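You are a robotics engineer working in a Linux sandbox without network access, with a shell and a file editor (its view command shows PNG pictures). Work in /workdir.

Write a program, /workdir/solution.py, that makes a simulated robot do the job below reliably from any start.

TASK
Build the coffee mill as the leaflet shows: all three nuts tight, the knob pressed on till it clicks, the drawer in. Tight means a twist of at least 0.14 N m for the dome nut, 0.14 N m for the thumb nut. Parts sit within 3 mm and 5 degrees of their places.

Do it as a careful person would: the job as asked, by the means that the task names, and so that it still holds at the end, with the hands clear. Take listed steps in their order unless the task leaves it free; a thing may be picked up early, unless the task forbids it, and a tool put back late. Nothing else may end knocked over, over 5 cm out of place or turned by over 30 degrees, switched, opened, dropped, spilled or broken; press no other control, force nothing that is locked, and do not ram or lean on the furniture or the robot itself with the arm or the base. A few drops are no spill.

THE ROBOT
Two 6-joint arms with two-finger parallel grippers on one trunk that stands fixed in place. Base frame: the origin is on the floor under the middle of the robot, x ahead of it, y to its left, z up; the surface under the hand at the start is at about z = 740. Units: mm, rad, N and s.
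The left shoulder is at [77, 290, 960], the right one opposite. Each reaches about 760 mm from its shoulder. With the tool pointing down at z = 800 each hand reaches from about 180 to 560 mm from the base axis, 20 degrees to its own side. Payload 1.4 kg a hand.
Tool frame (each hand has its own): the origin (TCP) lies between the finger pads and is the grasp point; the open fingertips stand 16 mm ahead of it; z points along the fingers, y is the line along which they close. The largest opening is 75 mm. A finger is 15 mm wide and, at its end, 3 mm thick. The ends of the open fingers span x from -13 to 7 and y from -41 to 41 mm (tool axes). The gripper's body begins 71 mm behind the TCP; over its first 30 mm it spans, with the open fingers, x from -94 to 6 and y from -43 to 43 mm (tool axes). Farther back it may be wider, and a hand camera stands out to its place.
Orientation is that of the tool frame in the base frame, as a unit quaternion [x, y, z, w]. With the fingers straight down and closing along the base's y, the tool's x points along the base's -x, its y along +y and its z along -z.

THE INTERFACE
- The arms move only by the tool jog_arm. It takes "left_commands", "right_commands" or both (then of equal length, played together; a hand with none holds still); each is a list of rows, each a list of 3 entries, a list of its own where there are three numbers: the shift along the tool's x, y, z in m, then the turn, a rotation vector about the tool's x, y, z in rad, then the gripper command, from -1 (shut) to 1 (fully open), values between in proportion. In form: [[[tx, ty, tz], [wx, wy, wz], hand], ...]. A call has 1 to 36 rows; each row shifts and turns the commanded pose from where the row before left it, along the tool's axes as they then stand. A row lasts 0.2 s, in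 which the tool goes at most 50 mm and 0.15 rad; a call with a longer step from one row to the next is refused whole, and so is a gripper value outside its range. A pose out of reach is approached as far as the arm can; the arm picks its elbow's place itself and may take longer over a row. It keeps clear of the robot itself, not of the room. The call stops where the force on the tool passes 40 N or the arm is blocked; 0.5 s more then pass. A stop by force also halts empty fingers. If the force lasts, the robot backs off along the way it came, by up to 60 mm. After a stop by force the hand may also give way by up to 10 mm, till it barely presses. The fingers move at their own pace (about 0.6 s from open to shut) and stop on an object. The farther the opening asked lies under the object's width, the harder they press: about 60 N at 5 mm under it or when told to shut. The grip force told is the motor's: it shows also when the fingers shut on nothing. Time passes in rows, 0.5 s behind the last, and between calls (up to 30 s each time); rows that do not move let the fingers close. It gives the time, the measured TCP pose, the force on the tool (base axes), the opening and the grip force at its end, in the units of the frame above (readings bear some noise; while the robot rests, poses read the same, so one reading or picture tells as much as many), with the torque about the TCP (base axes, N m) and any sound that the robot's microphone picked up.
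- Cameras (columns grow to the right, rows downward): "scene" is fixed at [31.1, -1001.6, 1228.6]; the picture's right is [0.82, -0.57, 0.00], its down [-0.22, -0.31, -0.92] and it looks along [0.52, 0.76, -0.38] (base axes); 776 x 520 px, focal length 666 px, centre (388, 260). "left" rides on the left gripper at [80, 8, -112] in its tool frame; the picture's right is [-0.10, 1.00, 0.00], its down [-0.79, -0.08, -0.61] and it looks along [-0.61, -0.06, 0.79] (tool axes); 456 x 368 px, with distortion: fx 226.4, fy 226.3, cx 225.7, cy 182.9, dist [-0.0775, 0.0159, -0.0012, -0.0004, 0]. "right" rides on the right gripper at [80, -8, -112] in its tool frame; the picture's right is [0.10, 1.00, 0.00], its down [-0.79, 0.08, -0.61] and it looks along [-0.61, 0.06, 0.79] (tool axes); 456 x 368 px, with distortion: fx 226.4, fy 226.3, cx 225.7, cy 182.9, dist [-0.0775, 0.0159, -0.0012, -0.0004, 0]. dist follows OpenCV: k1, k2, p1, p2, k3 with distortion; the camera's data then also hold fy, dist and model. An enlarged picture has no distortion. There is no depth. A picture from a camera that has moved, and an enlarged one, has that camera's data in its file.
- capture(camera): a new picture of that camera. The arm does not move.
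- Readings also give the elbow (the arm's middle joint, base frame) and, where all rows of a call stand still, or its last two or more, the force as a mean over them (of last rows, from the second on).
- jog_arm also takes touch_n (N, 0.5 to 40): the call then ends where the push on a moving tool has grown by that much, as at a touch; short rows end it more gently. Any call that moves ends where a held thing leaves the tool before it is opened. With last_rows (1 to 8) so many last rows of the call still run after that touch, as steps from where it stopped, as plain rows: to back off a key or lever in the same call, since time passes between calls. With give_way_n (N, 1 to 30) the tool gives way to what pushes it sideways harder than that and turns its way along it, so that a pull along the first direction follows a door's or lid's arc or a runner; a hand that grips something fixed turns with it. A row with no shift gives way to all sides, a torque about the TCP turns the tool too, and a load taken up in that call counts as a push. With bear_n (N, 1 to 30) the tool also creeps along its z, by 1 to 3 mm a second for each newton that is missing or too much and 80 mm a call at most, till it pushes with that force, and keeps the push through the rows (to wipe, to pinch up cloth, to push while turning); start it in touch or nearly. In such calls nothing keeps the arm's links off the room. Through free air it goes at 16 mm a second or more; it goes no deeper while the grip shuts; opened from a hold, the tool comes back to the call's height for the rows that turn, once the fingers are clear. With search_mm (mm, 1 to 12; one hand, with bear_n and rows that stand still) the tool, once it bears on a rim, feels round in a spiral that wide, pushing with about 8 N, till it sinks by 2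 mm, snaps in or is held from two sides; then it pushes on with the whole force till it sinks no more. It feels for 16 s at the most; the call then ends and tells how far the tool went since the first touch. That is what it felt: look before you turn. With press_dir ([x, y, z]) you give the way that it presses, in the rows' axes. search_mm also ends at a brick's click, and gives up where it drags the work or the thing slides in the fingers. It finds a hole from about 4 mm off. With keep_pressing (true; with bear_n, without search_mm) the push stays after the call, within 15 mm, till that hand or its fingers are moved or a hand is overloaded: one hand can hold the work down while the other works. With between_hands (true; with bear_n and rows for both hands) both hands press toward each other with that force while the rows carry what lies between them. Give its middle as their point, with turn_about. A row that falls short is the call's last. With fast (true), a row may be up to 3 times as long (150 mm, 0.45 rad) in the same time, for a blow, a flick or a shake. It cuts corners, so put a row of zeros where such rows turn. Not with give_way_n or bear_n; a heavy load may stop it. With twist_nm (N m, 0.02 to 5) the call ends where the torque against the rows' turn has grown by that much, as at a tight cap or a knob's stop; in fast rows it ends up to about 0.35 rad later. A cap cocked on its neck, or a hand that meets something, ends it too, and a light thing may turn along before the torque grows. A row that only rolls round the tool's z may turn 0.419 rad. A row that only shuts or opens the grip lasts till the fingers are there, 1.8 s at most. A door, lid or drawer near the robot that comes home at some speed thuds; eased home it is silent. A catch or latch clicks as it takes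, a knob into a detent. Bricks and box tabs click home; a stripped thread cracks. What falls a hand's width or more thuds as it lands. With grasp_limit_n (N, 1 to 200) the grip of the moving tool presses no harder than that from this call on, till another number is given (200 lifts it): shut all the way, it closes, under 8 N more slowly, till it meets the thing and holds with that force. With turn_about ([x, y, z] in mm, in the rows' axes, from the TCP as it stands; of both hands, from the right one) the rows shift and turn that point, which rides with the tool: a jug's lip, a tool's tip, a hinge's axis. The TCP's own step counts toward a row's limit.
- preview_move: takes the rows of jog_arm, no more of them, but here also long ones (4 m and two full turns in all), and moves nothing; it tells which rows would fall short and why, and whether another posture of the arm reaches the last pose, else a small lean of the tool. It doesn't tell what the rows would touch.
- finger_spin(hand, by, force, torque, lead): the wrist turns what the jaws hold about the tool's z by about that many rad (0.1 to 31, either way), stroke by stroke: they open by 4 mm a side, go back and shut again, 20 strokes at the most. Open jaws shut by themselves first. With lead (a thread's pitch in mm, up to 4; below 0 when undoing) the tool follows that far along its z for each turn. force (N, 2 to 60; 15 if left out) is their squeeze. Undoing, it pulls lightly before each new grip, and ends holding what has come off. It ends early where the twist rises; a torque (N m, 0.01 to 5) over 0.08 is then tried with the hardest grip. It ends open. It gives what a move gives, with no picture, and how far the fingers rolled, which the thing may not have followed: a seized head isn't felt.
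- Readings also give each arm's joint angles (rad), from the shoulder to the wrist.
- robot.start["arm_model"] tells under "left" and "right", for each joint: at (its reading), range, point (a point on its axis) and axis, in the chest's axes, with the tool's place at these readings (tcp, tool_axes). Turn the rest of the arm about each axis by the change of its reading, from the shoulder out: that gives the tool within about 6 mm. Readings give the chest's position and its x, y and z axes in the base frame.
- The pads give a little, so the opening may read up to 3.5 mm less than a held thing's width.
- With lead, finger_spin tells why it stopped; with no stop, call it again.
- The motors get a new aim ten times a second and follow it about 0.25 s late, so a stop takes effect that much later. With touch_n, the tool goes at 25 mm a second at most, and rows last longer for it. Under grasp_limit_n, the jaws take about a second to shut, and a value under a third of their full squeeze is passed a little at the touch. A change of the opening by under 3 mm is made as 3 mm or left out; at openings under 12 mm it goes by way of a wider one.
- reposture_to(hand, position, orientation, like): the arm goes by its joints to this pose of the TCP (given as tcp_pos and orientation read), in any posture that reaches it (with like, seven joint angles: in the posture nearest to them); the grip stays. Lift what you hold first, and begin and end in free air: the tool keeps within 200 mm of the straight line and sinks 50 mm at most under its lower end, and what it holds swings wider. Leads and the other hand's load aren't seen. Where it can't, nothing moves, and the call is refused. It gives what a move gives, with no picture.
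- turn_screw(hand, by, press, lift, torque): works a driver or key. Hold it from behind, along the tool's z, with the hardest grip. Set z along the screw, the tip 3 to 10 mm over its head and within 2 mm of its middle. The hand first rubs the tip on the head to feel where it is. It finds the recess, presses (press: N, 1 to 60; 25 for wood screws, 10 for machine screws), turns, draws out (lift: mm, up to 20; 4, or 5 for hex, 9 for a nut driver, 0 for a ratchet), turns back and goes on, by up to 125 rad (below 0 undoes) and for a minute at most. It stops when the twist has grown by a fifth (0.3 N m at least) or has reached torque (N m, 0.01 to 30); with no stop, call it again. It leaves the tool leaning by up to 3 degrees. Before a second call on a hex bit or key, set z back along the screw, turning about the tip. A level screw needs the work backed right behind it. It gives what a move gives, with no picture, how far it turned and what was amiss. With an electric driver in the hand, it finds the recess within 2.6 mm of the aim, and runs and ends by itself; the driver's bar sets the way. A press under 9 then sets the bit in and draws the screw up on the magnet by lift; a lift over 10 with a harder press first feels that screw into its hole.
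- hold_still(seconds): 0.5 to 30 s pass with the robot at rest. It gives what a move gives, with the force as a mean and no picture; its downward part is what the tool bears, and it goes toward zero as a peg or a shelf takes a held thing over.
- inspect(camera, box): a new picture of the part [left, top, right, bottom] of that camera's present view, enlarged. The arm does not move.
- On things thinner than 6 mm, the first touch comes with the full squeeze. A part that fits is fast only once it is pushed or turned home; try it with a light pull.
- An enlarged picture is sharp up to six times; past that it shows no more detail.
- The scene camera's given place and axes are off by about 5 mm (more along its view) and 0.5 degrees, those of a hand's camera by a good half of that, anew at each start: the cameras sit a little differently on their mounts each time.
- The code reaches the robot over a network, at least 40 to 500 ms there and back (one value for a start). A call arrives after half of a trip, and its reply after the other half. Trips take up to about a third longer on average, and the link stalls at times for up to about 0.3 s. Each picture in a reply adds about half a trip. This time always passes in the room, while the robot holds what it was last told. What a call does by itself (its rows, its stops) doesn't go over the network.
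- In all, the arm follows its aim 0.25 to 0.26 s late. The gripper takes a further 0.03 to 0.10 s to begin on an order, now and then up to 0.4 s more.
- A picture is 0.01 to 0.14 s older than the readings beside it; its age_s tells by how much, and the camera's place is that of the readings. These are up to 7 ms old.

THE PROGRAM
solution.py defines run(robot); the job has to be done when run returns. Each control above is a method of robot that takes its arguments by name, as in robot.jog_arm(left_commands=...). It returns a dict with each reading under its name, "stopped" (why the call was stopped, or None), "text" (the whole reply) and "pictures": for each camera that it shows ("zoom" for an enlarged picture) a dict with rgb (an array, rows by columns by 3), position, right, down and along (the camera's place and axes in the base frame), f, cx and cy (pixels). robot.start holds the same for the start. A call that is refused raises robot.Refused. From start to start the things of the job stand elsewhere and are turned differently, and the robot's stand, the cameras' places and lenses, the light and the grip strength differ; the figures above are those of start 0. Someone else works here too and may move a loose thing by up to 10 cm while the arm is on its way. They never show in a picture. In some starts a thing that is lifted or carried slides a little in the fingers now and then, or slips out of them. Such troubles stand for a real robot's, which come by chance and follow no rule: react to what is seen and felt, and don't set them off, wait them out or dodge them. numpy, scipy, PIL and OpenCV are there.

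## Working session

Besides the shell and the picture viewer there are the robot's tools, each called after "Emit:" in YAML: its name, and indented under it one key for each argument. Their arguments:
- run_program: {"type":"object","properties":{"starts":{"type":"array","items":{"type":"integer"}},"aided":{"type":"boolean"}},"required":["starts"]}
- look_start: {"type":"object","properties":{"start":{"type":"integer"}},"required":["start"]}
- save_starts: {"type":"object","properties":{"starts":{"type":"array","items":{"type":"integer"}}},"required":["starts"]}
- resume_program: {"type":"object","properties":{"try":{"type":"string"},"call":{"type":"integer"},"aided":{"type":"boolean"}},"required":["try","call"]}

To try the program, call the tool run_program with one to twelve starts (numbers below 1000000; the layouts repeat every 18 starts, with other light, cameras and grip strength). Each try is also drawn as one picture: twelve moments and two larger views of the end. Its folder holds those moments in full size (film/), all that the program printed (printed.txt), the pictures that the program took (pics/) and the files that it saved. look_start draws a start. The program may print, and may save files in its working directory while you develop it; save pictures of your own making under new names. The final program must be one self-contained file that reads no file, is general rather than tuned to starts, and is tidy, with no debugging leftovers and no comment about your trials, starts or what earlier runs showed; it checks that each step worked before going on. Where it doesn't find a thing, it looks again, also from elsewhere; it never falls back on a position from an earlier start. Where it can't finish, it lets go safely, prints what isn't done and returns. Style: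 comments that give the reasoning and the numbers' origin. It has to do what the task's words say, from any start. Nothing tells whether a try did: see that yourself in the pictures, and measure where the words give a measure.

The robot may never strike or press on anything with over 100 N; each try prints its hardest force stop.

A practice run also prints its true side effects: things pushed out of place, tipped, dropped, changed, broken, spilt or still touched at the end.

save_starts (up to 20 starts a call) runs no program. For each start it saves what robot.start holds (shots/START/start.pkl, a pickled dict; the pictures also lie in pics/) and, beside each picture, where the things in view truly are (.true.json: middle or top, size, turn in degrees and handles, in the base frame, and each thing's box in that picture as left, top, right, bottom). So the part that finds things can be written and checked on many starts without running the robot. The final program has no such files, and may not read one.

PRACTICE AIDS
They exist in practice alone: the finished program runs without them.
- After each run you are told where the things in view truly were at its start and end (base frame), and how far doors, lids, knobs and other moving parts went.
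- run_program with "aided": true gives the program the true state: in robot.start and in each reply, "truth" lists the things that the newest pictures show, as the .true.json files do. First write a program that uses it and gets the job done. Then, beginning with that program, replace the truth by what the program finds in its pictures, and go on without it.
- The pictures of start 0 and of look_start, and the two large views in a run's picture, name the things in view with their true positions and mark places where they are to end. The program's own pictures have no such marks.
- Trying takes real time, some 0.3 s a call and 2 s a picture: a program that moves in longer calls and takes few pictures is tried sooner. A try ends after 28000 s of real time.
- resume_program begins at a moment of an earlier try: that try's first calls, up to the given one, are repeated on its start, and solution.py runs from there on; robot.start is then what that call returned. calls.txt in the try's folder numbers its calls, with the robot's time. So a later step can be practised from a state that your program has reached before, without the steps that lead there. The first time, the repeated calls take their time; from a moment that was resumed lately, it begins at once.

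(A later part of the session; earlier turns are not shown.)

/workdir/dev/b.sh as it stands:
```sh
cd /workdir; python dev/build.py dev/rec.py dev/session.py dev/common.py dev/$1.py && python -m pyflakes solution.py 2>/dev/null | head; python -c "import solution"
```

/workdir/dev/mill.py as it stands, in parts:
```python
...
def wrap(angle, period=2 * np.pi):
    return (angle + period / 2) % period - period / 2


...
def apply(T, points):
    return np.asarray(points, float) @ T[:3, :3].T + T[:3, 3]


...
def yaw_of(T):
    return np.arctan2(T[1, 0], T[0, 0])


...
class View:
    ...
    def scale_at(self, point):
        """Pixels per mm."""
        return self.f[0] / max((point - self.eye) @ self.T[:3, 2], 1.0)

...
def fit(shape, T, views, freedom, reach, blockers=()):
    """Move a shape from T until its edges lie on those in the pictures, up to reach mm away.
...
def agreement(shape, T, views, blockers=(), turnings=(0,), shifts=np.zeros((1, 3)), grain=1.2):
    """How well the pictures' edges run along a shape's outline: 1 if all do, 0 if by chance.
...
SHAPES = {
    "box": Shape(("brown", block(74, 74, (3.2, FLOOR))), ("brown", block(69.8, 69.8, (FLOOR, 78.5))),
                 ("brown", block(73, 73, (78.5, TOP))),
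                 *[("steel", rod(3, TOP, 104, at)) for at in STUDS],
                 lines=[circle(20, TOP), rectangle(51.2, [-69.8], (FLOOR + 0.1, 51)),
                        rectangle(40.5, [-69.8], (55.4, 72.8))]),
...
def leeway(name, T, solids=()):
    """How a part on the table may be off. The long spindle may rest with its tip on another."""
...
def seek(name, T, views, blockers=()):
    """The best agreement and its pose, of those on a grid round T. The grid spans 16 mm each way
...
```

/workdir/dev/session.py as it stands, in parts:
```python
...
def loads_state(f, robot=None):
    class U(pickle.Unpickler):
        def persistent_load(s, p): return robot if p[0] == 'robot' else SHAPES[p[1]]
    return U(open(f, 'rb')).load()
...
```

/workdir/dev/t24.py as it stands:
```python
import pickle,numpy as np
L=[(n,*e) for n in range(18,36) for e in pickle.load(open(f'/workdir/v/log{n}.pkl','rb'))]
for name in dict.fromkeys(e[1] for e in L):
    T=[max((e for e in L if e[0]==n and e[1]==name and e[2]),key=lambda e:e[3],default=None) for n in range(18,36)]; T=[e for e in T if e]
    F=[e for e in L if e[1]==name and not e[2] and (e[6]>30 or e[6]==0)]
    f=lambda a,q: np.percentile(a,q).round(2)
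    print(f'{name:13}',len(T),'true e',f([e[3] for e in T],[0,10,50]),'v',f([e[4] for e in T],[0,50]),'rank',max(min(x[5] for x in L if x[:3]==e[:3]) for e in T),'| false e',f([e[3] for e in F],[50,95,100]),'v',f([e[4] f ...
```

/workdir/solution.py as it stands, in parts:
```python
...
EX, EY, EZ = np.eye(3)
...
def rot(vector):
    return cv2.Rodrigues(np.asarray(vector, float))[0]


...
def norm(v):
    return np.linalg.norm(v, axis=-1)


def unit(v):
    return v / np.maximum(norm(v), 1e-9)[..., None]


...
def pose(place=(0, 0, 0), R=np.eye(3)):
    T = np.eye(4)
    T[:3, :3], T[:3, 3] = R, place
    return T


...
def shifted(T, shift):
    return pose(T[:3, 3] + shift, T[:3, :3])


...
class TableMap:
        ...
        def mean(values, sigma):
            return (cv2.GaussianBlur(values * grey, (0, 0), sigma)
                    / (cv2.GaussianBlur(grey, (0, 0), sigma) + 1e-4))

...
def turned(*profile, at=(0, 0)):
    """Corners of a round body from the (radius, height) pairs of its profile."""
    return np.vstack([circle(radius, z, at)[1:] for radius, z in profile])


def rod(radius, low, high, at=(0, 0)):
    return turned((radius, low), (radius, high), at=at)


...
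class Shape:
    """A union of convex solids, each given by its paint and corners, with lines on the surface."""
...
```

View /workdir/v/a.png

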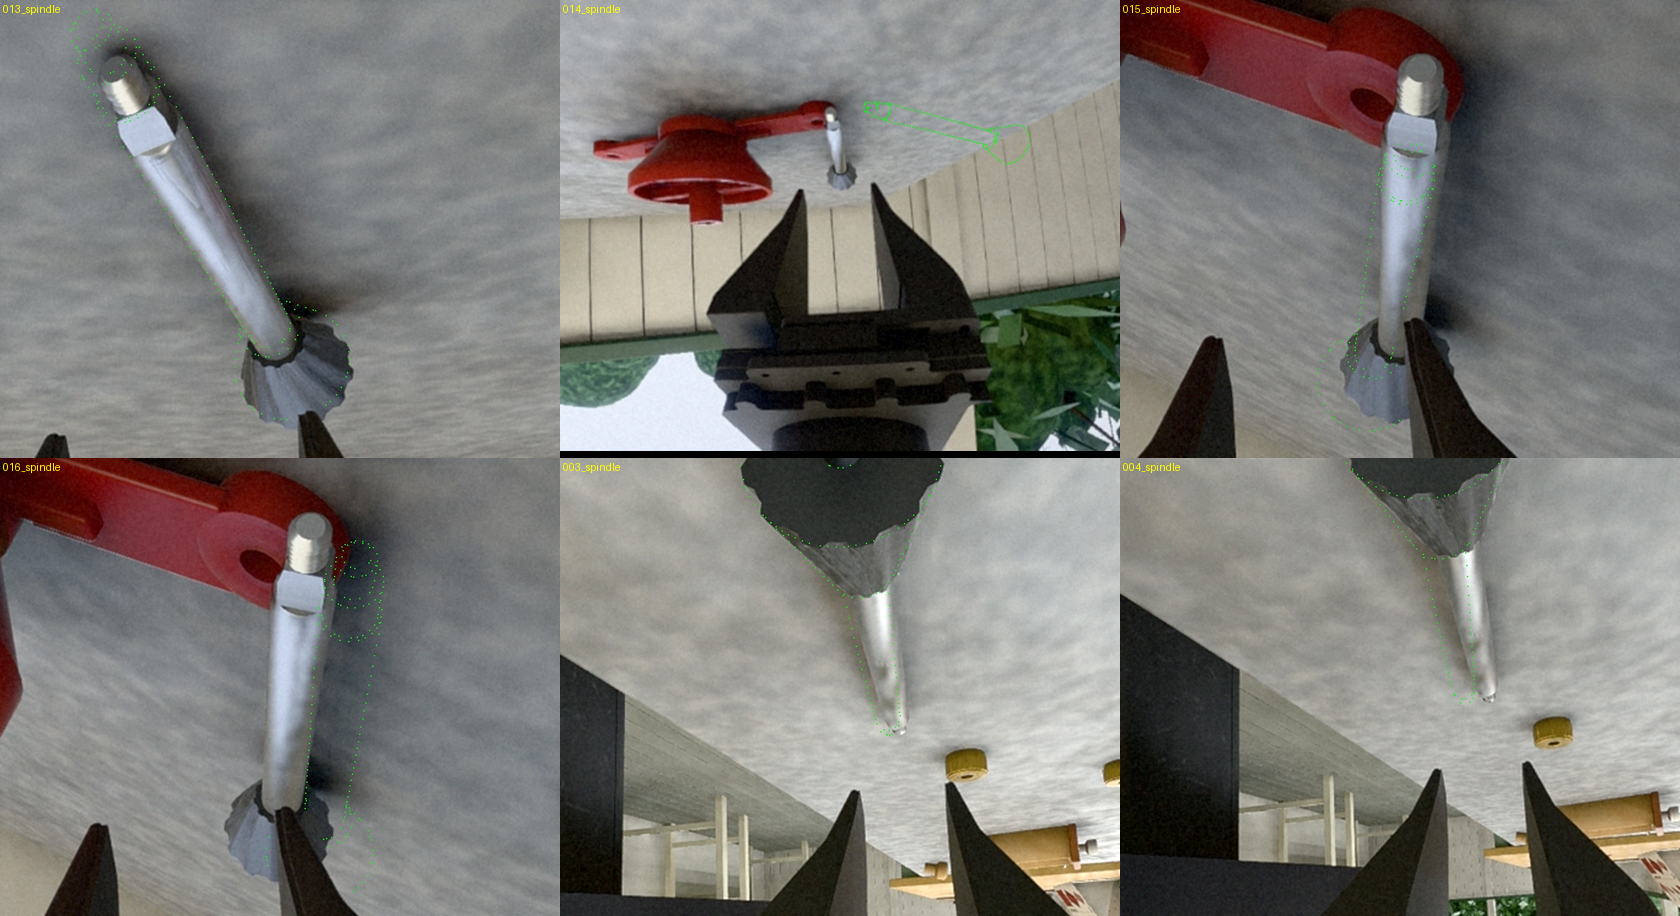

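```bash
cd /workdir && cat src/20_camera.py | sed -n 1,105p; sed -n 1,118p src/25_shapes.py; sleep 200; cat /tmp/r1.txt /tmp/r2.txt; ls cases | wc -l
```

```text
# ---------------------------------------------------------------------------------------------
# Pictures, and the table's grain as the frame of reference
# ---------------------------------------------------------------------------------------------

class View:
    """A picture and the pose T of the camera that took it."""

    def __init__(self, picture):
        self.rgb = np.ascontiguousarray(picture["rgb"], np.uint8)
        self.size = np.array(self.rgb.shape[1::-1])
        axes = np.array([picture["right"], picture["down"], picture["along"]]).T
        self.given = pose(picture["position"], Rotation.from_matrix(axes).as_matrix())
        self.T = self.given
        self.f = np.array([picture["f"], picture.get("fy", picture["f"])])
        self.centre = np.array([picture["cx"], picture["cy"]]) - 0.5    # pixel centres at 0, 1, ...
        self.dist = picture.get("dist")
        self.blind = np.zeros(self.rgb.shape[:2], bool)                 # covered by the hand
        self.cache = {}

    @property
    def eye(self):
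        return self.T[:3, 3]

    def project(self, points, T=None):
        T = self.T if T is None else T
        local = (points - T[:3, 3]) @ T[:3, :3]
        flat = np.clip(local[..., :2] / np.maximum(local[..., 2:], 1e-3), -1.7, 1.7)
        if self.dist is not None:
            k1, k2, p1, p2, k3 = self.dist
            x, y = flat[..., 0], flat[..., 1]
            r2 = x * x + y * y
            gain = 1 + r2 * (k1 + r2 * (k2 + r2 * k3)) + 2 * (p1 * y + p2 * x)
            flat = np.stack([x * gain + p2 * r2, y * gain + p1 * r2], -1)
        return flat * self.f + self.centre

    def rays(self, pixels, T=None):
        flat = (np.asarray(pixels, float) - self.centre) / self.f
        if self.dist is not None:
            flat = cv2.undistortPoints(flat.reshape(-1, 1, 2), np.eye(3),
                                       np.array(self.dist, float)).reshape(flat.shape)
        T = self.T if T is None else T
        return np.concatenate([flat, np.ones_like(flat[..., :1])], -1) @ T[:3, :3].T

    def on_level(self, pixels, z=TABLE, T=None):
        T = self.T if T is None else T
        rays = self.rays(pixels, T)
        return T[:3, 3] + rays * (z - T[2, 3]) / np.minimum(rays[..., 2:], -1e-3)

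    def shows(self, pixels, margin=2):
        inside = np.all((pixels >= margin) & (pixels <= self.size - 1 - margin), -1)
        index = np.clip(pixels, 0, self.size - 1).astype(int)
        return inside & ~self.blind[index[..., 1], index[..., 0]]

    def cover(self, shape, T, margin=1):
        """Make the picture blind where a shape stands in it, and for so many pixels round that."""
        covered = shape.draw(np.zeros(self.blind.shape, np.uint8), T, self)
        self.blind = self.blind | (cv2.dilate(covered, np.ones((2 * margin + 1,) * 2, np.uint8)) > 0)

    def scale_at(self, point):
        """Pixels per mm."""
        return self.f[0] / max((point - self.eye) @ self.T[:3, 2], 1.0)

    def blurred(self, sigma):
        sigma = round(sigma, 1)
        if sigma not in self.cache:
            self.cache[sigma] = cv2.GaussianBlur(self.rgb.astype(np.float32), (0, 0), sigma)
        return self.cache[sigma]

    def edge_field(self, shrink):
        """At each pixel of the shrunk picture, its slope's direction as a doubled angle; the
        length is near 1 on a clear edge, and near 0 in the table's grain."""
        if -shrink not in self.cache:
            small = cv2.resize(self.rgb, None, fx=shrink, fy=shrink, interpolation=cv2.INTER_AREA)
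            light = np.log(cv2.GaussianBlur(small.astype(np.float32), (0, 0), 0.7) + 15)
            x, y = (cv2.Sobel(light, -1, *order) / 4 for order in ((1, 0), (0, 1)))
            field = np.dstack([(x * x - y * y).mean(-1), (2 * x * y).mean(-1)])
            self.cache[-shrink] = field / ((x * x + y * y).mean(-1, keepdims=True) + 0.1 ** 2)
        return self.cache[-shrink]


def sample(image, pixels):
    """Bilinear lookup at an array of pixels (..., 2)."""
    flat = np.asarray(pixels, np.float32).reshape(-1, 2)
    count = len(flat)
    flat = np.resize(flat, (count // 1024 + 1, 1024, 2))      # remap wants a map under 32768 wide
    values = cv2.remap(image, flat, None, cv2.INTER_LINEAR, borderMode=cv2.BORDER_REPLICATE)
    return values.reshape(-1, *image.shape[2:])[:count].reshape(*np.shape(pixels)[:-1],
                                                                *image.shape[2:])


class TableMap:
    """The speckled table top seen from above.

    The arm's readings are off by degrees, but a hand picture laid onto this map gives its camera's
    true pose to a fraction of a millimetre, since some hundred patches of grain match."""

    CELL = 1.5                      # mm; the speckles are 5 to 10 mm across
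    CORNER = np.array([120.0, -750.0])
    SHAPE = (600, 1000)             # a little more than both arms can reach
    PATCH = 14                      # half a patch, in cells

    def __init__(self):
        self.grain = np.zeros(self.SHAPE, np.float32)


# ---------------------------------------------------------------------------------------------
# Shapes, and fitting them to pictures
# ---------------------------------------------------------------------------------------------

def circle(radius, z, at=(0, 0)):
    angles = np.linspace(0, 2 * np.pi, 41 if radius > 5 else 21)
    return np.c_[at[0] + radius * np.cos(angles), at[1] + radius * np.sin(angles), 0 * angles + z]


def turned(*profile, at=(0, 0)):
    """Corners of a round body from the (radius, height) pairs of its profile."""
    return np.vstack([circle(radius, z, at)[1:] for radius, z in profile])


def rod(radius, low, high, at=(0, 0)):
    return turned((radius, low), (radius, high), at=at)


def block(xs, ys, zs):
    """Corners of a box; a single number stands for the span from minus to plus that much."""
    spans = [span if np.ndim(span) else (-span, span) for span in (xs, ys, zs)]
    return np.stack(np.meshgrid(*spans), -1).reshape(-1, 3).astype(float)


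def rectangle(xs, ys, zs):
    """The closed outline of a box that is flat along one axis, given there as [position]."""
    return block(xs, ys, zs)[[0, 1, 3, 2, 0]]


def thinned(points, cell=3.0):
    return points[np.unique(np.floor(points / cell), axis=0, return_index=True)[1]]


class Shape:
    """A union of convex solids, each given by its paint and corners, with lines on the surface."""

    def __init__(self, *solids, lines=()):
        self.paints = [paint for paint, _ in solids]
        self.solids = [corners for _, corners in solids]
        self.corners = np.vstack(self.solids)
        self.middle = (self.corners.min(0) + self.corners.max(0)) / 2
        self.radius = norm(self.corners - self.middle).max()
        planes, ends, sides = [], [], []
        for corners in self.solids:
            hull = ConvexHull(corners)
            planes.append(np.unique(hull.equations.round(4), axis=0))
            face, opposite = np.nonzero(hull.neighbors > np.arange(len(hull.neighbors))[:, None])
            ends.append(corners[hull.simplices[face[:, None], (opposite[:, None] + [1, 2]) % 3]])
            sides.append(hull.equations[np.c_[face, hull.neighbors[face, opposite]], :3])
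        for line in lines:
            ends.append(np.stack([line[:-1], line[1:]], 1))
            sides.append(0 * ends[-1])
        self.planes = np.vstack(planes).astype(np.float32)
        self.firsts = np.cumsum([0] + [len(p) for p in planes[:-1]])
        ends, sides = np.vstack(ends), np.vstack(sides)
        flatness = np.sum(sides[:, 0] * sides[:, 1], -1)
        real = flatness < 0.9999
        self.ends, self.sides, self.sharp = ends[real], sides[real], flatness[real] < 0.75
        self.knots = thinned(self.corners)

    @cached_property
    def wire(self):
        """Points along all edges."""
        return thinned(np.vstack([np.linspace(a, b, int(norm(b - a) / 2) + 2) for a, b in self.ends]))

    def heights(self, T, points):
        """Of the points over each face's plane."""
        local = apply(inv(T), points).astype(np.float32)
        return local @ self.planes[:, :3].T + self.planes[:, 3]

    def distance(self, T, points):
        """From each point to the surface; negative inside, and a little low near corners."""
        return np.maximum.reduceat(self.heights(T, points), self.firsts, -1).min(-1)

    def gap(self, T, other, where):
        """The room between this shape and another; only roughly where it is over 25 mm."""
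        apart = self.distance(T, apply(where, other.middle)) - other.radius
        if apart > 25:
            return apart
        return min(self.distance(T, apply(where, other.wire)).min(),
                   other.distance(where, apply(T, self.knots)).min())

    def hides(self, T, points, eye, skin=0.25):
        """Whether the line from each point to the eye runs deeper than skin through a solid."""
        near, far = self.heights(T, points) + skin, self.heights(T, eye) + skin
        crossing = near / np.where(near == far, 1e-6, near - far)
        enters = np.maximum.reduceat(np.where(near > far, crossing, 0), self.firsts, -1)
        leaves = np.minimum.reduceat(np.where(near <= far, crossing, 1), self.firsts, -1)
        return np.any(np.minimum(leaves, 1) > np.maximum(enters, 0), -1)

    def outline(self, T, view, blockers=(), count=400):
        """Evenly spread points on the visible edges, and the edges' directions, in own axes."""
        facing = np.einsum("nsi,ni->ns", self.sides, apply(inv(T), view.eye) - self.ends[:, 0]) >= 0
        ends = self.ends[(facing[:, 0] != facing[:, 1]) | (self.sharp & facing[:, 0])]
        pixels = view.project(apply(T, ends))
        lengths = np.minimum(norm(pixels[:, 1] - pixels[:, 0]), 1000) + 1e-6
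        run = np.cumsum(lengths)
        at = np.linspace(0, run[-1], int(min(run[-1] / 2, count)) + 2)[1:-1]
        edge = np.searchsorted(run, at)
        along = ends[edge, 1] - ends[edge, 0]
        points = ends[edge, 1] - along * ((run[edge] - at) / lengths[edge])[:, None]
        world = apply(T, points)
        seen = view.shows(view.project(world), 3)
        for shape, where, skin in [(self, T, 0.25)] + [(*blocker, -0.7) for blocker in blockers]:
            seen[seen] = ~shape.hides(where, world[seen], view.eye, skin)
        return points[seen], unit(along[seen])

    def draw(self, image, T, view, values=None):
        """Fill the solids into an image of the view, the far ones first."""
        solids = [apply(T, corners) for corners in self.solids]
        for k in np.argsort([-norm(corners.mean(0) - view.eye) for corners in solids]):
            hull = cv2.convexHull(np.rint(view.project(solids[k]) * 8).astype(np.int32))
            cv2.fillConvexPoly(image, hull, 1 if values is None else int(values[k]), shift=3)
        return image


Trying again: the spindle is not where it should be.
Trying again: the spindle is not where it should be.
Trying again: the spindle is not where it should be.
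Trying again: the spindle was not found.
Trying again: the spindle was not found.
Trying again: the spindle was not found.
Trying again: the spindle is not where it should be.
Trying again: the spindle is not where it should be.
Trying again: the spindle was not found.
Trying again: the spindle does not go in.
Trying again: the left arm was stopped on its way (out of reach).
Trying again: the spindle does not go in.
Trying again: the spindle does not reach its seat.
While drawing the hands back: the left arm was stopped on its way (stopped in row 13 (left hand): the force on the tool passed its limit at 40 N (the readings are from after the stop); the commanded pose is now the measured one).
70
```

```bash
cd /workdir && sed -n 68,190p src/55_find.py; cat dev/f.sh; cat dev/t22.py | head -40
```

```text
        self.paints, self.worths = zip(*map(self.paints_in, views))

    def paints_in(self, view):
        """The share of each paint (0 to 255) where the picture falls on the table, and its worth."""
        image, worth = self.table.lay(view)
        light = np.log(image + 1)
        small, worth = light[::4, ::4], worth[::2, ::2] * (worth[::2, ::2] > 0.2)
        bare = (worth[::2, ::2] > 0) & self.on_table[::2, ::2] & (np.ptp(small, axis=-1) < 0.4)
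        plain = np.median(small[bare], 0) if bare.any() else np.zeros(3, np.float32)
        bare &= np.ptp(small - plain, axis=-1) < 0.12
        # The table's own colour round each place stands for the light and the camera's cast.
        for tolerance, sigma in ((0.5, 8), (0.25, 4), (0.15, 3)):
            weight = (bare & (np.abs(small - plain).max(-1) < tolerance)).astype(np.float32)[..., None]
            plain = ((cv2.GaussianBlur(small * weight, (0, 0), sigma) + 0.01 * plain)
                     / (cv2.GaussianBlur(weight, (0, 0), sigma)[..., None] + 0.01))
        light -= cv2.resize(plain, light.shape[1::-1])
        # In linear light, gloss adds alike to all three colours and so leaves this hue alone.
        # It was measured as 0 for the red, 0.22 for the brown, 0.44 for wood and 0.58 for brass.
        red, green, blue = cv2.split(np.exp(2.2 * light))
        hue = (green - blue) / np.maximum(red - blue, 1e-3)
        coloured = (red - blue > 0.3 * red) & (red > 0.06) & (hue < 0.75)
        grey = light[..., 1]
        # Steel is as grey as the table, but glints and has sharp contrasts, which shadows lack.
        sharp = cv2.morphologyEx(grey, cv2.MORPH_GRADIENT, np.ones((3, 3), np.uint8)) > 0.24
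        paint = np.where(coloured, np.digitize(hue, [0.1, 0.33, 0.51]),
                         np.where(grey < -0.65, 4, np.where(sharp | (grey > 0.17), 5, 6)))
        shares = [cv2.resize(np.uint8(255) * (paint == k), worth.shape[::-1], interpolation=cv2.INTER_AREA)
                  for k in range(len(PAINTS))]
        return np.array(shares), np.minimum(worth, 1.2)

    def explain(self, shape, T):
        """Leave a known solid's paint and edges out from now on."""
        self.solids.append((shape, T))
        for view, worth in zip(self.views, self.worths):
            view.cover(shape, T, round(min(1 + 1.5 * view.scale_at(apply(T, shape.middle)), 6)))
            pixels = self.table.spread(view.project(self.table.coarse))[::2, ::2]
            worth[~view.shows(pixels, 0)] = 0

    def index(self, points):
        """Column and row in the grid."""
        return ((points - self.grid[0, 0]) / self.CELL)[..., 1::-1]

    def votes(self, height, paints):
        """For each of the paints, the share of the pictures that show it so high over each place."""
        total, weight = 0, 0.5      # one poor picture alone doesn't carry the vote
        for view, shares, worth in zip(self.views, self.paints, self.worths):
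            scale = (view.eye[2] - TABLE) / (view.eye[2] - TABLE - height)
            if scale > 0:
                stretch = np.c_[scale * np.eye(2), (1 - scale) * self.index(view.eye)]
                layers = np.array([cv2.warpAffine(layer, stretch, worth.shape[::-1], flags=cv2.WARP_INVERSE_MAP + 1)
                                   for layer in (worth, *(worth * np.tensordot(
                                       LOOKS[paint], shares, 1) / 255 for paint in paints))])
                total, weight = total + layers[1:], weight + layers[0]
        return total / weight

    def candidates(self, name, count):
        """The poses at which the part's cross-section best matches the votes."""
        shape, rest = SHAPES[name], resting(name)
        heights, paints = CUTS.get(name, (6,)), sorted(set(shape.paints))
        votes = [self.votes(height, ["any"] + paints) for height in heights]
        half = int((shape.radius + 40) / self.CELL)
        flat = np.moveaxis(np.mgrid[-half:half + 1, -half:half + 1], 0, -1) * self.CELL
        best, yaws = np.full(self.on_table.shape, -9.0), np.zeros(self.on_table.shape)
        for turn in turns(36 if name in ALIKE or name in LYING else 1):
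            score = 0
            for height, (other, *own) in zip(heights, votes):
                depths = np.maximum.reduceat(shape.heights(turn @ rest, np.insert(flat, 2, height, -1)),
                                             shape.firsts, -1)
                depth, painted = depths.min(-1), np.array(shape.paints)[depths.argmin(-1)]
                inside, near, far = (weight / weight.sum() for weight in (
                    np.clip(0.5 - depth / self.CELL, 0, 1), abs(depth - 8) < 4, abs(depth - 30) < 10))
                # Just outside there is other paint, and farther out mostly bare table.
                score = score - min(0.7, 18 / shape.radius) * cv2.filter2D(other, -1, far)
                for paint, vote in zip(paints, own):
                    share = inside * (painted == paint)
                    if share.any():
                        score = score + cv2.filter2D(vote, -1, share - share.sum() * near)
            yaws[score / len(heights) > best] = yaw_of(turn)
            best = np.maximum(best, score / len(heights))
        best[~self.on_table] = -9
        for solid, T in self.solids:
            near = norm(self.grid - apply(T, solid.middle)) < solid.radius + 20
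            best[near] = np.where(solid.distance(T, self.grid[near] + 8 * EZ) < 5, -9, best[near])
        peaks = np.argwhere(best == cv2.dilate(best, np.ones((9, 9), np.uint8)))
        peaks = sorted(map(tuple, peaks), key=lambda peak: -best[peak])[:count]
        return [(best[peak], upright(*self.grid[peak], yaws[peak]) @ rest) for peak in peaks]

    def best_views(self, shape, T, count):
        """The views that show most of a shape, and only one of them from each place."""
        points = apply(T, shape.knots[::len(shape.knots) // 20 + 1])
        worths = [np.mean(view.shows(view.project(points), 5)) ** 2 * min(view.scale_at(points.mean(0)), 1.3)
                  for view in self.views]
        best = {tuple(view.eye.round()): (worth, view) for worth, view in sorted(zip(worths, self.views), key=first)}
        return [view for worth, view in sorted(best.values(), key=first)[-count:] if worth > 0.05]

    def test(self, name, T):
        """Seek a part's edges round about the pose T; gives how well they agree, and the pose."""
        shape, middle = SHAPES[name], apply(T, SHAPES[name].middle)
        views = self.best_views(shape, T, 9 if name == "box" else 5)
        starts = [seek(name, pose(middle) @ turn @ shifted(T, -middle), views)
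                  for turn in turns(MISTAKEN.get(name, 1))]
        results = [(0.0, T)]
        for _, T in sorted(starts, key=first)[-2:]:
            T = fit(shape, T, views, leeway(name, T, self.solids), 4)[0]
            if name == "box":
                T = fit(shape, faced(T, views), views, leeway(name, T), 3)[0]
            if all(shape.gap(T, *solid) > -5 for solid in self.solids):
                results.append((agreement(shape, T, views).item(), T))
        return max(results, key=first)

    def find(self, thing):
        """A thing's pose, or None. The places where it was wrongly sought count for less."""
        results = [(0.6, None)]         # true parts score 0.7 to 1.5
        for vote, T in self.candidates(thing.name, 6):
            score, T = self.test(thing.name, T)
            wrong = sum(norm(apply(T, thing.shape.middle) - place) < 15 for place in thing.mistakes)
            if score > 0.1:
                results.append((score + vote - 0.2 * wrong, T))
            if score > 0.5 and vote > 0.5 and not wrong:
                break
        return max(results, key=first)[1]
cd /workdir; export OMP_NUM_THREADS=1 OPENBLAS_NUM_THREADS=1
sh dev/b.sh e11; python dev/t22.py `seq 18 26` > v/o1.txt & python dev/t22.py `seq 27 35` > v/o2.txt; wait; cat v/o1.txt v/o2.txt; python dev/t24.py
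from off import *
import time
for n in map(int,sys.argv[1:]):
    job,views,things=survey(n); t=time.time(); F=Finder(job.eyes.map,views); out=[]; used=[]; log=[]
    for name in INVENTORY:
        C=F.candidates(name,8); R=[(*F.test(name,T),v) for v,T in C]; ths=[x for x in things if x.name==name and x not in used]
        mid=lambda T: apply(T,SHAPES[name].middle)
        if not ths:
            R.sort(key=lambda r:-r[0]-.5*r[2]); log+=[(name,norm(mid(r[1])-mid(R[0][1]))<10,r[0],r[2],k,0) for k,r in enumerate(R)]
            if R[0][0]<.4: out.append(f'{name[:4]} ? e{R[0][0]:.2f} v{R[0][2]:.2f}')
            else: F.explain(SHAPES[name],R[0][1])
            continue
        def err(T,th): return norm((th.middle-mid(T))[:2]), 0 if (name not in ALIKE and name!='spindle') else np.degrees(wrap(yaw_of(T)-yaw_of(th.T),2*np.pi/ALIKE.get(name,1)))
        good=[next((th for th in ths if err(T,th)[0]<10 and abs(err(T,th)[1])<5),None) for _,T,_ in R]
        log+=[(name,g is not None,r[0],r[2],k,min(err(r[1],th)[0] for th in ths)) for k,(r,g) in enumerate(zip(R,good))]
        k=max(range(len(R)),key=lambda k:R[k][0]+.5*R[k][2])
        if good[k] is None:
            j=next((j for j,g in enumerate(good) if g),None); out.append(f"{name[:4]} WRONG e{R[k][0]:.2f} v{R[k][2]:.2f} {err(R[k][1],ths[0])[0]:.0f},{err(R[k][1],ths[0])[1]:.0f} "+('none' if j is None else f'true #{j} e{R[j][0]:.2f} v{R[j][2]:.2f}'))
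            F.explain(SHAPES[name],ths[0].T if j is None else R[j][1]); used.append(ths[0] if j is None else good[j])
        else: F.explain(SHAPES[name],R[k][1]); used.append(good[k])
    pickle.dump(log,open(f'v/log{n}.pkl','wb'))
    print(n,f'{time.time()-t:.0f}s',' | '.join(out).replace('0.','.'),flush=True)
```

```bash
cd /workdir && export OMP_NUM_THREADS=1 OPENBLAS_NUM_THREADS=1; sleep 120; cat > dev/t30.py <<'EOF'
from off import *
for f in sorted(glob.glob('/workdir/cases/*again*'+(sys.argv[1] if len(sys.argv)>1 else '')+'*')):
    name,T0,views,bl,truth=loads_state(f); sh=SHAPES[name]
    s0=agreement(sh,T0,views,bl,grain=np.clip(sh.radius/35,1.2,3)).item(); s1,T1=seek(name,T0,views,bl); T2,b=fit(sh,T1,views,leeway(name,T1,bl),4,bl); s2=agreement(sh,T2,views,bl).item()
    m=lambda T: apply(T,sh.middle)[:2]
    print(os.path.basename(f)[9:-4].replace('again_','').ljust(22),f'prior {s0:.2f} seek {s1:.2f} fit {s2:.2f} borne {b:.2f}  moved',(m(T2)-m(T0)).round(1),f'{np.degrees(wrap(yaw_of(T2)-yaw_of(T0))):.1f}',' truth-prior',(m(truth)-m(T0)).round(0), 'px/mm %.1f'%views[0].scale_at(apply(T0,sh.middle)))
EOF
python dev/t30.py; ls cases | grep -v again
```

```text
36_0051_spindle        prior 0.27 seek 0.30 fit 0.28 borne 0.34  moved [-0.6  0.8] 1.1  truth-prior [ 5. -4.] px/mm 2.5
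36_0069_spindle        prior 0.30 seek 0.31 fit 0.24 borne 0.22  moved [-2.7  1.9] 2.5  truth-prior [ 6. -5.] px/mm 1.9
36_0117_thumb_nut      prior 0.62 seek 0.62 fit 0.61 borne 0.77  moved [ 0.1 -0.1] -0.6  truth-prior [ 5. -5.] px/mm 7.4
36_0136_thumb_nut      prior 0.38 seek 0.52 fit 0.57 borne 0.51  moved [ 3.2 -1.2] 0.0  truth-prior [ 9. -6.] px/mm 1.3
36_0139_setting_ring   prior 0.58 seek 0.58 fit 0.61 borne 0.61  moved [-0.3  0.6] 0.9  truth-prior [ 4. -3.] px/mm 7.3
36_0154_setting_ring   prior 0.42 seek 0.53 fit 0.55 borne 0.54  moved [ 1.1 -1.9] 0.3  truth-prior [ 7. -7.] px/mm 1.3
36_0157_sleeve         prior 0.70 seek 0.70 fit 0.71 borne 0.80  moved [ 0.1 -0.3] 0.7  truth-prior [ 4. -4.] px/mm 7.5
36_0172_sleeve         prior 0.39 seek 0.52 fit 0.56 borne 0.48  moved [0.6 2.2] -0.3  truth-prior [ 7. -2.] px/mm 1.3
36_0175_ring_burr      prior 0.53 seek 0.53 fit 0.53 borne 0.57  moved [-0.  -0.7] -2.7  truth-prior [ 3. -4.] px/mm 5.2
36_0192_ring_burr      prior 0.49 seek 0.49 fit 0.54 borne 0.45  moved [0.6 0.1] 0.4  truth-prior [ 6. -5.] px/mm 1.4
36_0195_box            prior 0.20 seek 0.27 fit 0.26 borne 0.39  moved [ 1.9 -0.5] -0.3  truth-prior [ 4. -4.] px/mm 1.3
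36_0211_box            prior 0.25 seek 0.25 fit 0.28 borne 0.38  moved [-4.2 -1. ] 0.0  truth-prior [ 0. -5.] px/mm 1.4
36_0215_spindle        prior 0.40 seek 0.40 fit 0.43 borne 0.41  moved [-0.1  0.9] -0.0  truth-prior [ 6. -4.] px/mm 2.7
36_0239_spindle        prior 0.28 seek 0.35 fit 0.17 borne 0.20  moved [-2.1 -6.3] -3.5  truth-prior [ 5. -5.] px/mm 1.8
36_0290_spindle        prior 0.13 seek 0.35 fit 0.24 borne 0.26  moved [3.9 9.4] 1.2  truth-prior [12. -1.] px/mm 3.6
37_0051_spindle        prior 0.31 seek 0.31 fit 0.36 borne 0.58  moved [-0.6 -0.6] 0.4  truth-prior [ 1. -3.] px/mm 3.3
37_0067_spindle        prior 0.29 seek 0.33 fit 0.37 borne 0.62  moved [-0.8 -0.8] -0.2  truth-prior [ 2. -3.] px/mm 1.2
37_0070_sleeve         prior 0.71 seek 0.71 fit 0.71 borne 0.84  moved [-0.2 -0.2] -0.5  truth-prior [-0. -3.] px/mm 7.5
37_0086_sleeve         prior 0.56 seek 0.56 fit 0.56 borne 0.57  moved [0.  0.1] -0.0  truth-prior [ 2. -3.] px/mm 1.3
37_0089_setting_ring   prior 0.55 seek 0.55 fit 0.57 borne 0.67  moved [-0.2 -0. ] 0.5  truth-prior [ 0. -3.] px/mm 7.3
37_0107_setting_ring   prior 0.60 seek 0.60 fit 0.60 borne 0.62  moved [ 0.1 -0.4] -0.1  truth-prior [ 2. -3.] px/mm 1.3
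37_0110_crank          prior 0.45 seek 0.47 fit 0.44 borne 0.56  moved [-1.1  3.2] 0.0  truth-prior [-0. -3.] px/mm 3.2
37_0124_crank          prior 0.40 seek 0.43 fit 0.50 borne 0.74  moved [4.  1.8] -0.2  truth-prior [ 6. -2.] px/mm 1.3
37_0127_box            prior 0.32 seek 0.32 fit 0.34 borne 0.74  moved [ 0.4 -0.3] -0.3  truth-prior [ 0. -4.] px/mm 1.5
37_0141_box            prior 0.26 seek 0.26 fit 0.31 borne 0.53  moved [0.8 0.8] -0.3  truth-prior [ 1. -2.] px/mm 1.2
37_0145_spindle        prior 0.24 seek 0.29 fit 0.36 borne 0.35  moved [-1.  -0.8] 0.7  truth-prior [ 3. -2.] px/mm 3.9
37_0217_spindle        prior 0.05 seek 0.21 fit 0.21 borne 0.58  moved [ 5.  -5.5] 1.3  truth-prior [ 6. -7.] px/mm 1.1
37_0263_spindle        prior 0.13 seek 0.37 fit 0.25 borne 0.56  moved [-2.1 -2. ] 2.8  truth-prior [ 0. -5.] px/mm 4.0
37_0310_spindle        prior 0.20 seek 0.35 fit 0.27 borne 0.47  moved [ 8.1 -1.6] -0.2  truth-prior [ 8. -3.] px/mm 1.4
37_0356_spindle        prior 0.20 seek 0.29 fit 0.31 borne 0.57  moved [-0.9 -1.2] 1.4  truth-prior [ 2. -4.] px/mm 4.0
37_0415_spindle        prior 0.33 seek 0.36 fit 0.39 borne 0.49  moved [ 7.1 -4.2] -0.2  truth-prior [ 5. -5.] px/mm 1.3
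37_0461_spindle        prior 0.24 seek 0.41 fit 0.40 borne 0.60  moved [1.2 1.5] -2.9  truth-prior [ 3. -1.] px/mm 4.0
37_0515_spindle        prior 0.27 seek 0.41 fit 0.40 borne 0.58  moved [3.7 0. ] 0.7  truth-prior [ 6. -3.] px/mm 1.3
37_0561_spindle        prior 0.22 seek 0.30 fit 0.34 borne 0.51  moved [2.5 5.6] -6.2  truth-prior [5. 3.] px/mm 3.7
37_0621_spindle        prior 0.15 seek 0.37 fit 0.33 borne 0.49  moved [ 0.2 -4.1] -2.2  truth-prior [ 2. -7.] px/mm 1.3
44_0048_thumb_nut      prior 0.67 seek 0.67 fit 0.68 borne 0.82  moved [-0.1 -0.1] -1.9  truth-prior [1. 1.] px/mm 7.3
44_0064_thumb_nut      prior 0.61 seek 0.61 fit 0.63 borne 0.67  moved [-0.6 -1.2] -0.8  truth-prior [1. 1.] px/mm 1.3
44_0067_sleeve         prior 0.71 seek 0.71 fit 0.72 borne 0.87  moved [ 0.1 -0.6] -0.1  truth-prior [1. 0.] px/mm 7.6
44_0086_sleeve         prior 0.59 seek 0.59 fit 0.58 borne 0.71  moved [-0.3 -0. ] -0.5  truth-prior [1. 2.] px/mm 1.2
44_0089_lid            prior 0.59 seek 0.59 fit 0.63 borne 0.83  moved [0.2 0. ] -0.9  truth-prior [0. 1.] px/mm 3.8
44_0103_lid            prior 0.57 seek 0.57 fit 0.57 borne 0.73  moved [ 0.1 -0.3] 0.2  truth-prior [-0.  1.] px/mm 1.2
44_0106_ring_burr      prior 0.53 seek 0.53 fit 0.53 borne 0.86  moved [ 0.1 -0.5] -0.8  truth-prior [0. 0.] px/mm 5.2
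44_0119_ring_burr      prior 0.45 seek 0.47 fit 0.49 borne 0.54  moved [ 1.2 -0.3] -0.1  truth-prior [2. 1.] px/mm 1.2
44_0123_thumb_nut      prior 0.72 seek 0.72 fit 0.73 borne 0.87  moved [0.5 0.1] 1.9  truth-prior [0. 1.] px/mm 7.5
44_0140_thumb_nut      prior 0.62 seek 0.62 fit 0.65 borne 0.70  moved [ 1. -0.] -0.5  truth-prior [2. 1.] px/mm 1.3
44_0143_box            prior 0.40 seek 0.40 fit 0.42 borne 0.75  moved [ 0.5 -0.4] -0.0  truth-prior [0. 1.] px/mm 1.6
44_0158_box            prior 0.22 seek 0.25 fit 0.31 borne 0.61  moved [-0.2  0.8] 0.5  truth-prior [-0.  2.] px/mm 1.3
44_0163_spindle        prior 0.20 seek 0.34 fit 0.28 borne 0.34  moved [ -2.2 -14.1] -1.7  truth-prior [ 6. -6.] px/mm 4.0
44_0190_spindle        prior -0.01 seek 0.05 fit 0.03 borne 0.08  moved [ 7.1 20.4] -7.8  truth-prior [ 49. -50.] px/mm 1.3
44_0238_spindle        prior 0.26 seek 0.31 fit 0.14 borne 0.22  moved [26.4  1.5] -4.3  truth-prior [1. 1.] px/mm 4.1
44_0287_spindle        prior 0.28 seek 0.32 fit 0.20 borne 0.23  moved [ 1.2 11.1] 2.2  truth-prior [1. 2.] px/mm 3.9
44_0336_spindle        prior 0.31 seek 0.33 fit 0.23 borne 0.24  moved [-2.  10.2] 1.5  truth-prior [1. 2.] px/mm 3.8
50_0050_thumb_nut      prior 0.66 seek 0.66 fit 0.64 borne 0.84  moved [ 0.3 -0.2] -2.8  truth-prior [ 3. -1.] px/mm 7.3
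50_0067_thumb_nut      prior 0.50 seek 0.59 fit 0.62 borne 0.66  moved [-1.  -1.9] -0.3  truth-prior [ 3. -2.] px/mm 1.2
50_0070_ring_burr      prior 0.53 seek 0.53 fit 0.53 borne 0.79  moved [ 0.2 -0.2] -0.8  truth-prior [3. 1.] px/mm 5.3
50_0087_ring_burr      prior 0.37 seek 0.55 fit 0.56 borne 0.80  moved [-3.4  1.9] -0.3  truth-prior [0. 2.] px/mm 5.3
50_0107_ring_burr      prior 0.46 seek 0.47 fit 0.44 borne 0.35  moved [ 1.2 -1.5] -0.3  truth-prior [ 7. -3.] px/mm 1.2
51_0050_sleeve         prior 0.72 seek 0.72 fit 0.72 borne 0.87  moved [-0.3  0.3] 0.1  truth-prior [-3.  4.] px/mm 7.5
51_0065_sleeve         prior 0.46 seek 0.60 fit 0.62 borne 0.75  moved [ 2.2 -0.9] -0.3  truth-prior [-1.  2.] px/mm 1.3
51_0068_spindle        prior 0.33 seek 0.35 fit 0.41 borne 0.23  moved [-1.8  0.3] -1.6  truth-prior [-2.  4.] px/mm 2.9
51_0115_spindle        prior 0.35 seek 0.37 fit 0.28 borne 0.18  moved [ 0.6 -0.4] -2.5  truth-prior [4. 3.] px/mm 2.8
51_0162_thumb_nut      prior 0.63 seek 0.63 fit 0.62 borne 0.84  moved [0.1 0.1] -0.2  truth-prior [-2.  3.] px/mm 7.5
51_0179_thumb_nut      prior 0.56 seek 0.60 fit 0.61 borne 0.63  moved [-1.5 -0.1] -0.1  truth-prior [-4.  3.] px/mm 1.3
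51_0182_thumb_nut      prior 0.69 seek 0.69 fit 0.70 borne 0.85  moved [ 0.1 -0.1] -0.0  truth-prior [-2.  5.] px/mm 7.3
51_0200_thumb_nut      prior 0.56 seek 0.57 fit 0.61 borne 0.60  moved [-1.1 -0.6] -0.4  truth-prior [-4.  3.] px/mm 1.3
51_0203_setting_ring   prior 0.52 seek 0.58 fit 0.52 borne 0.85  moved [-0.   0.1] 2.4  truth-prior [-2.  5.] px/mm 8.2
51_0225_setting_ring   prior 0.50 seek 0.55 fit 0.54 borne 0.54  moved [-1.1 -0.7] 0.3  truth-prior [-4.  2.] px/mm 1.5
51_0228_box            prior 0.31 seek 0.31 fit 0.38 borne 0.77  moved [ 0. -0.] -0.0  truth-prior [-2.  4.] px/mm 1.4
51_0244_box            prior 0.18 seek 0.22 fit 0.23 borne 0.49  moved [ 1.3 -0.7] -2.1  truth-prior [-3.  2.] px/mm 1.4
51_0247_box            prior 0.42 seek 0.48 fit 0.37 borne 0.44  moved [-3.8  0.9] 1.1  truth-prior [-4.  3.] px/mm 1.8
51_0259_box            prior 0.44 seek 0.49 fit 0.50 borne 0.64  moved [3.8 1.7] -0.2  truth-prior [2. 6.] px/mm 1.0
51_0307_spindle        prior 0.38 seek 0.38 fit 0.44 borne 0.60  moved [0.4 0.2] 0.6  truth-prior [-2.  3.] px/mm 2.5
51_0328_spindle        prior 0.40 seek 0.40 fit 0.41 borne 0.58  moved [ 0.1 -0.2] -0.1  truth-prior [-3.  3.] px/mm 1.2
51_0331_spindle        prior 0.30 seek 0.38 fit 0.25 borne 0.32  moved [-5.2  3.4] 0.0  truth-prior [-3.  3.] px/mm 3.6
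51_0397_spindle        prior 0.12 seek 0.25 fit 0.12 borne 0.31  moved [14.7 -0.4] -2.1  truth-prior [-2.  8.] px/mm 1.1
51_0446_spindle        prior 0.24 seek 0.31 fit 0.24 borne 0.38  moved [-6.7 -3.3] 0.1  truth-prior [-3.  3.] px/mm 3.9
51_0497_spindle        prior 0.20 seek 0.25 fit 0.38 borne 0.68  moved [5.1 1.7] -0.5  truth-prior [3. 5.] px/mm 1.2
51_0543_spindle        prior 0.26 seek 0.31 fit 0.33 borne 0.52  moved [-0.1 -0.3] 0.0  truth-prior [-3.  3.] px/mm 3.7
044_start36_0000_finder.pkl
044_start37_0000_finder.pkl
044_start37_0160_watch.pkl
044_start39_0000_finder.pkl
044_start44_0000_finder.pkl
044_start50_0000_finder.pkl
044_start51_0000_finder.pkl
044_start51_0340_watch.pkl
```

```bash
cd /workdir && export OMP_NUM_THREADS=1 OPENBLAS_NUM_THREADS=1; cat /tmp/r1.txt /tmp/r2.txt | grep -c diverged; pgrep -f replay.py | wc -l; cat > dev/t31.py <<'EOF'
from off import *
import solution as S
OFF={'36':(5,-4.3),'37':(1.5,-3),'39':(3,-1),'44':(.7,1),'50':(3,-1),'51':(-2.5,3.3)}
cases=[(os.path.basename(f)[9:16],loads_state(f)) for f in sorted(glob.glob('/workdir/cases/*again_spindle*'))]
def model(kind):
    so=[("dark", rod(3, 0, 7.2)), ("dark", turned((14.7, 7.2), (7, 31.3))),("steel", rod(4.9, 31.3, 120.6)), ("steel", rod(4.3, 120.6, 128.5)),("steel", turned((2.9, 128.5), (2.9, 133.7), (2.1, 134.5)))]
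    sh=Shape(*so)
    if kind<1:
        L=norm(sh.ends[:,1]-sh.ends[:,0]); k=L>60; e=sh.ends[k]; d=e[:,1]-e[:,0]
        a=np.stack([e[:,0],e[:,0]+d*kind/2],1); b=np.stack([e[:,1]-d*kind/2,e[:,1]],1)
        sh.ends=np.vstack([sh.ends[~k],a,b]); sh.sides=np.vstack([sh.sides[~k],sh.sides[k],sh.sides[k]]); sh.sharp=np.r_[sh.sharp[~k],sh.sharp[k],sh.sharp[k]]
    return sh
def seek2(sh,T,views,bl,lam,grain):
    middle=apply(T,sh.middle); shifts=np.insert(np.mgrid[-8:9,-8:9].reshape(2,-1).T,2,0,1)*1.7*1.2
    turnings=np.arange(-4,5)*1.7*1.2/sh.radius
    sc=agreement(sh,T,views,bl,turnings,shifts,grain); pen=lam*(np.sum(shifts**2,1)[None]+(turnings[:,None]*sh.radius*.6)**2)/100
    r,c=np.unravel_index((sc-pen).argmax(),sc.shape)
    return sc[r,c],pose(middle+shifts[c],rot(EZ*turnings[r]))@shifted(T,-middle)
def err(T,truth,tag):
    sh=SHAPES['spindle']; d=(apply(T,sh.middle)-apply(truth,sh.middle))[:2]+OFF[tag[:2]]; ax=unit(truth[:2,2])
    return d@ax, d@[-ax[1],ax[0]], np.degrees(wrap(yaw_of(T)-yaw_of(truth)))
def rep(label,E,extra=''):
    E=np.abs(E); print(label.ljust(30),'rms',np.sqrt((E**2).mean(0)).round(1),'max',E.max(0).round(1),extra)
cases=[c for c in cases if c[0]!='44_0190']
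rep('prior',[err(c[1],c[4],t) for t,c in cases])
for kind in (1,.3,.05):
  sh=model(kind)
  for grain in (1.9,1.2,.7):
    for lam in (0,.05):
        R=[seek2(sh,c[1],c[2],c[3],lam,grain) for t,c in cases]
        rep(f'kind {kind} grain {grain} lam {lam}',[err(r[1],c[4],t) for r,(t,c) in zip(R,cases)],f'score min {min(r[0] for r in R):.2f} med {np.median([r[0] for r in R]):.2f}')
    if grain==1.2:
        F=[fit(sh,r[1],c[2],leeway('spindle',r[1],c[3])/2,2.5,c[3]) for r,(t,c) in zip(R,cases)]
        rep('   + fit',[err(r[0],c[4],t) for r,(t,c) in zip(F,cases)],f'borne min {min(r[1] for r in F):.2f} med {np.median([r[1] for r in F]):.2f}')
EOF
python dev/t31.py
```

```text
0
2
prior                          rms [2.2 3.  2.3] max [5.9 8.9 8.4] 
kind 1 grain 1.9 lam 0         rms [4.  3.4 1.8] max [8.7 9.9 5.1] score min 0.21 med 0.34
kind 1 grain 1.9 lam 0.05      rms [3.3 2.  1.7] max [8.7 4.6 3.7] score min 0.20 med 0.34
kind 1 grain 1.2 lam 0         rms [2.7 1.4 1.5] max [6.1 4.6 4. ] score min 0.24 med 0.36
kind 1 grain 1.2 lam 0.05      rms [2.6 1.2 1.4] max [6.1 4.2 4. ] score min 0.23 med 0.36
   + fit                       rms [1.5 0.8 1.4] max [5.8 2.9 4.2] borne min 0.26 med 0.53
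kind 1 grain 0.7 lam 0         rms [2.1 1.  1.3] max [5.9 2.4 4. ] score min 0.24 med 0.35
kind 1 grain 0.7 lam 0.05      rms [1.9 0.9 1.3] max [4.5 2.4 4. ] score min 0.24 med 0.35
kind 0.3 grain 1.9 lam 0       rms [5.7 2.9 2.9] max [16.1  8.2  7.8] score min 0.20 med 0.28
kind 0.3 grain 1.9 lam 0.05    rms [3.1 2.  2.3] max [7.1 5.1 5.6] score min 0.16 med 0.28
kind 0.3 grain 1.2 lam 0       rms [2.7 2.2 1.7] max [7.1 8.2 5.1] score min 0.20 med 0.30
kind 0.3 grain 1.2 lam 0.05    rms [2.2 1.4 1.4] max [7.1 5.1 5.1] score min 0.19 med 0.30
   + fit                       rms [1.5 1.1 1.3] max [6.2 5.1 4. ] borne min 0.22 med 0.51
kind 0.3 grain 0.7 lam 0       rms [2.  1.2 1.4] max [4.5 3.6 4. ] score min 0.21 med 0.30
kind 0.3 grain 0.7 lam 0.05    rms [1.6 1.1 1.4] max [3.9 3.6 4. ] score min 0.21 med 0.30
kind 0.05 grain 1.9 lam 0      rms [5.4 2.4 2.7] max [20.7  6.4  8.2] score min 0.16 med 0.27
kind 0.05 grain 1.9 lam 0.05   rms [2.6 2.1 2.5] max [5.3 6.4 8.2] score min 0.15 med 0.27
kind 0.05 grain 1.2 lam 0      rms [2.2 1.9 2.1] max [6.1 5.6 8.2] score min 0.18 med 0.28
kind 0.05 grain 1.2 lam 0.05   rms [2.  1.4 1.5] max [6.1 5.1 5.1] score min 0.17 med 0.28
   + fit                       rms [1.4 1.1 1.3] max [6.1 4.8 3.6] borne min 0.27 med 0.48
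kind 0.05 grain 0.7 lam 0      rms [1.9 1.1 1.2] max [4.8 3.6 3.1] score min 0.19 med 0.29
kind 0.05 grain 0.7 lam 0.05   rms [1.7 1.1 1.3] max [4.8 3.6 3.3] score min 0.18 med 0.29
```

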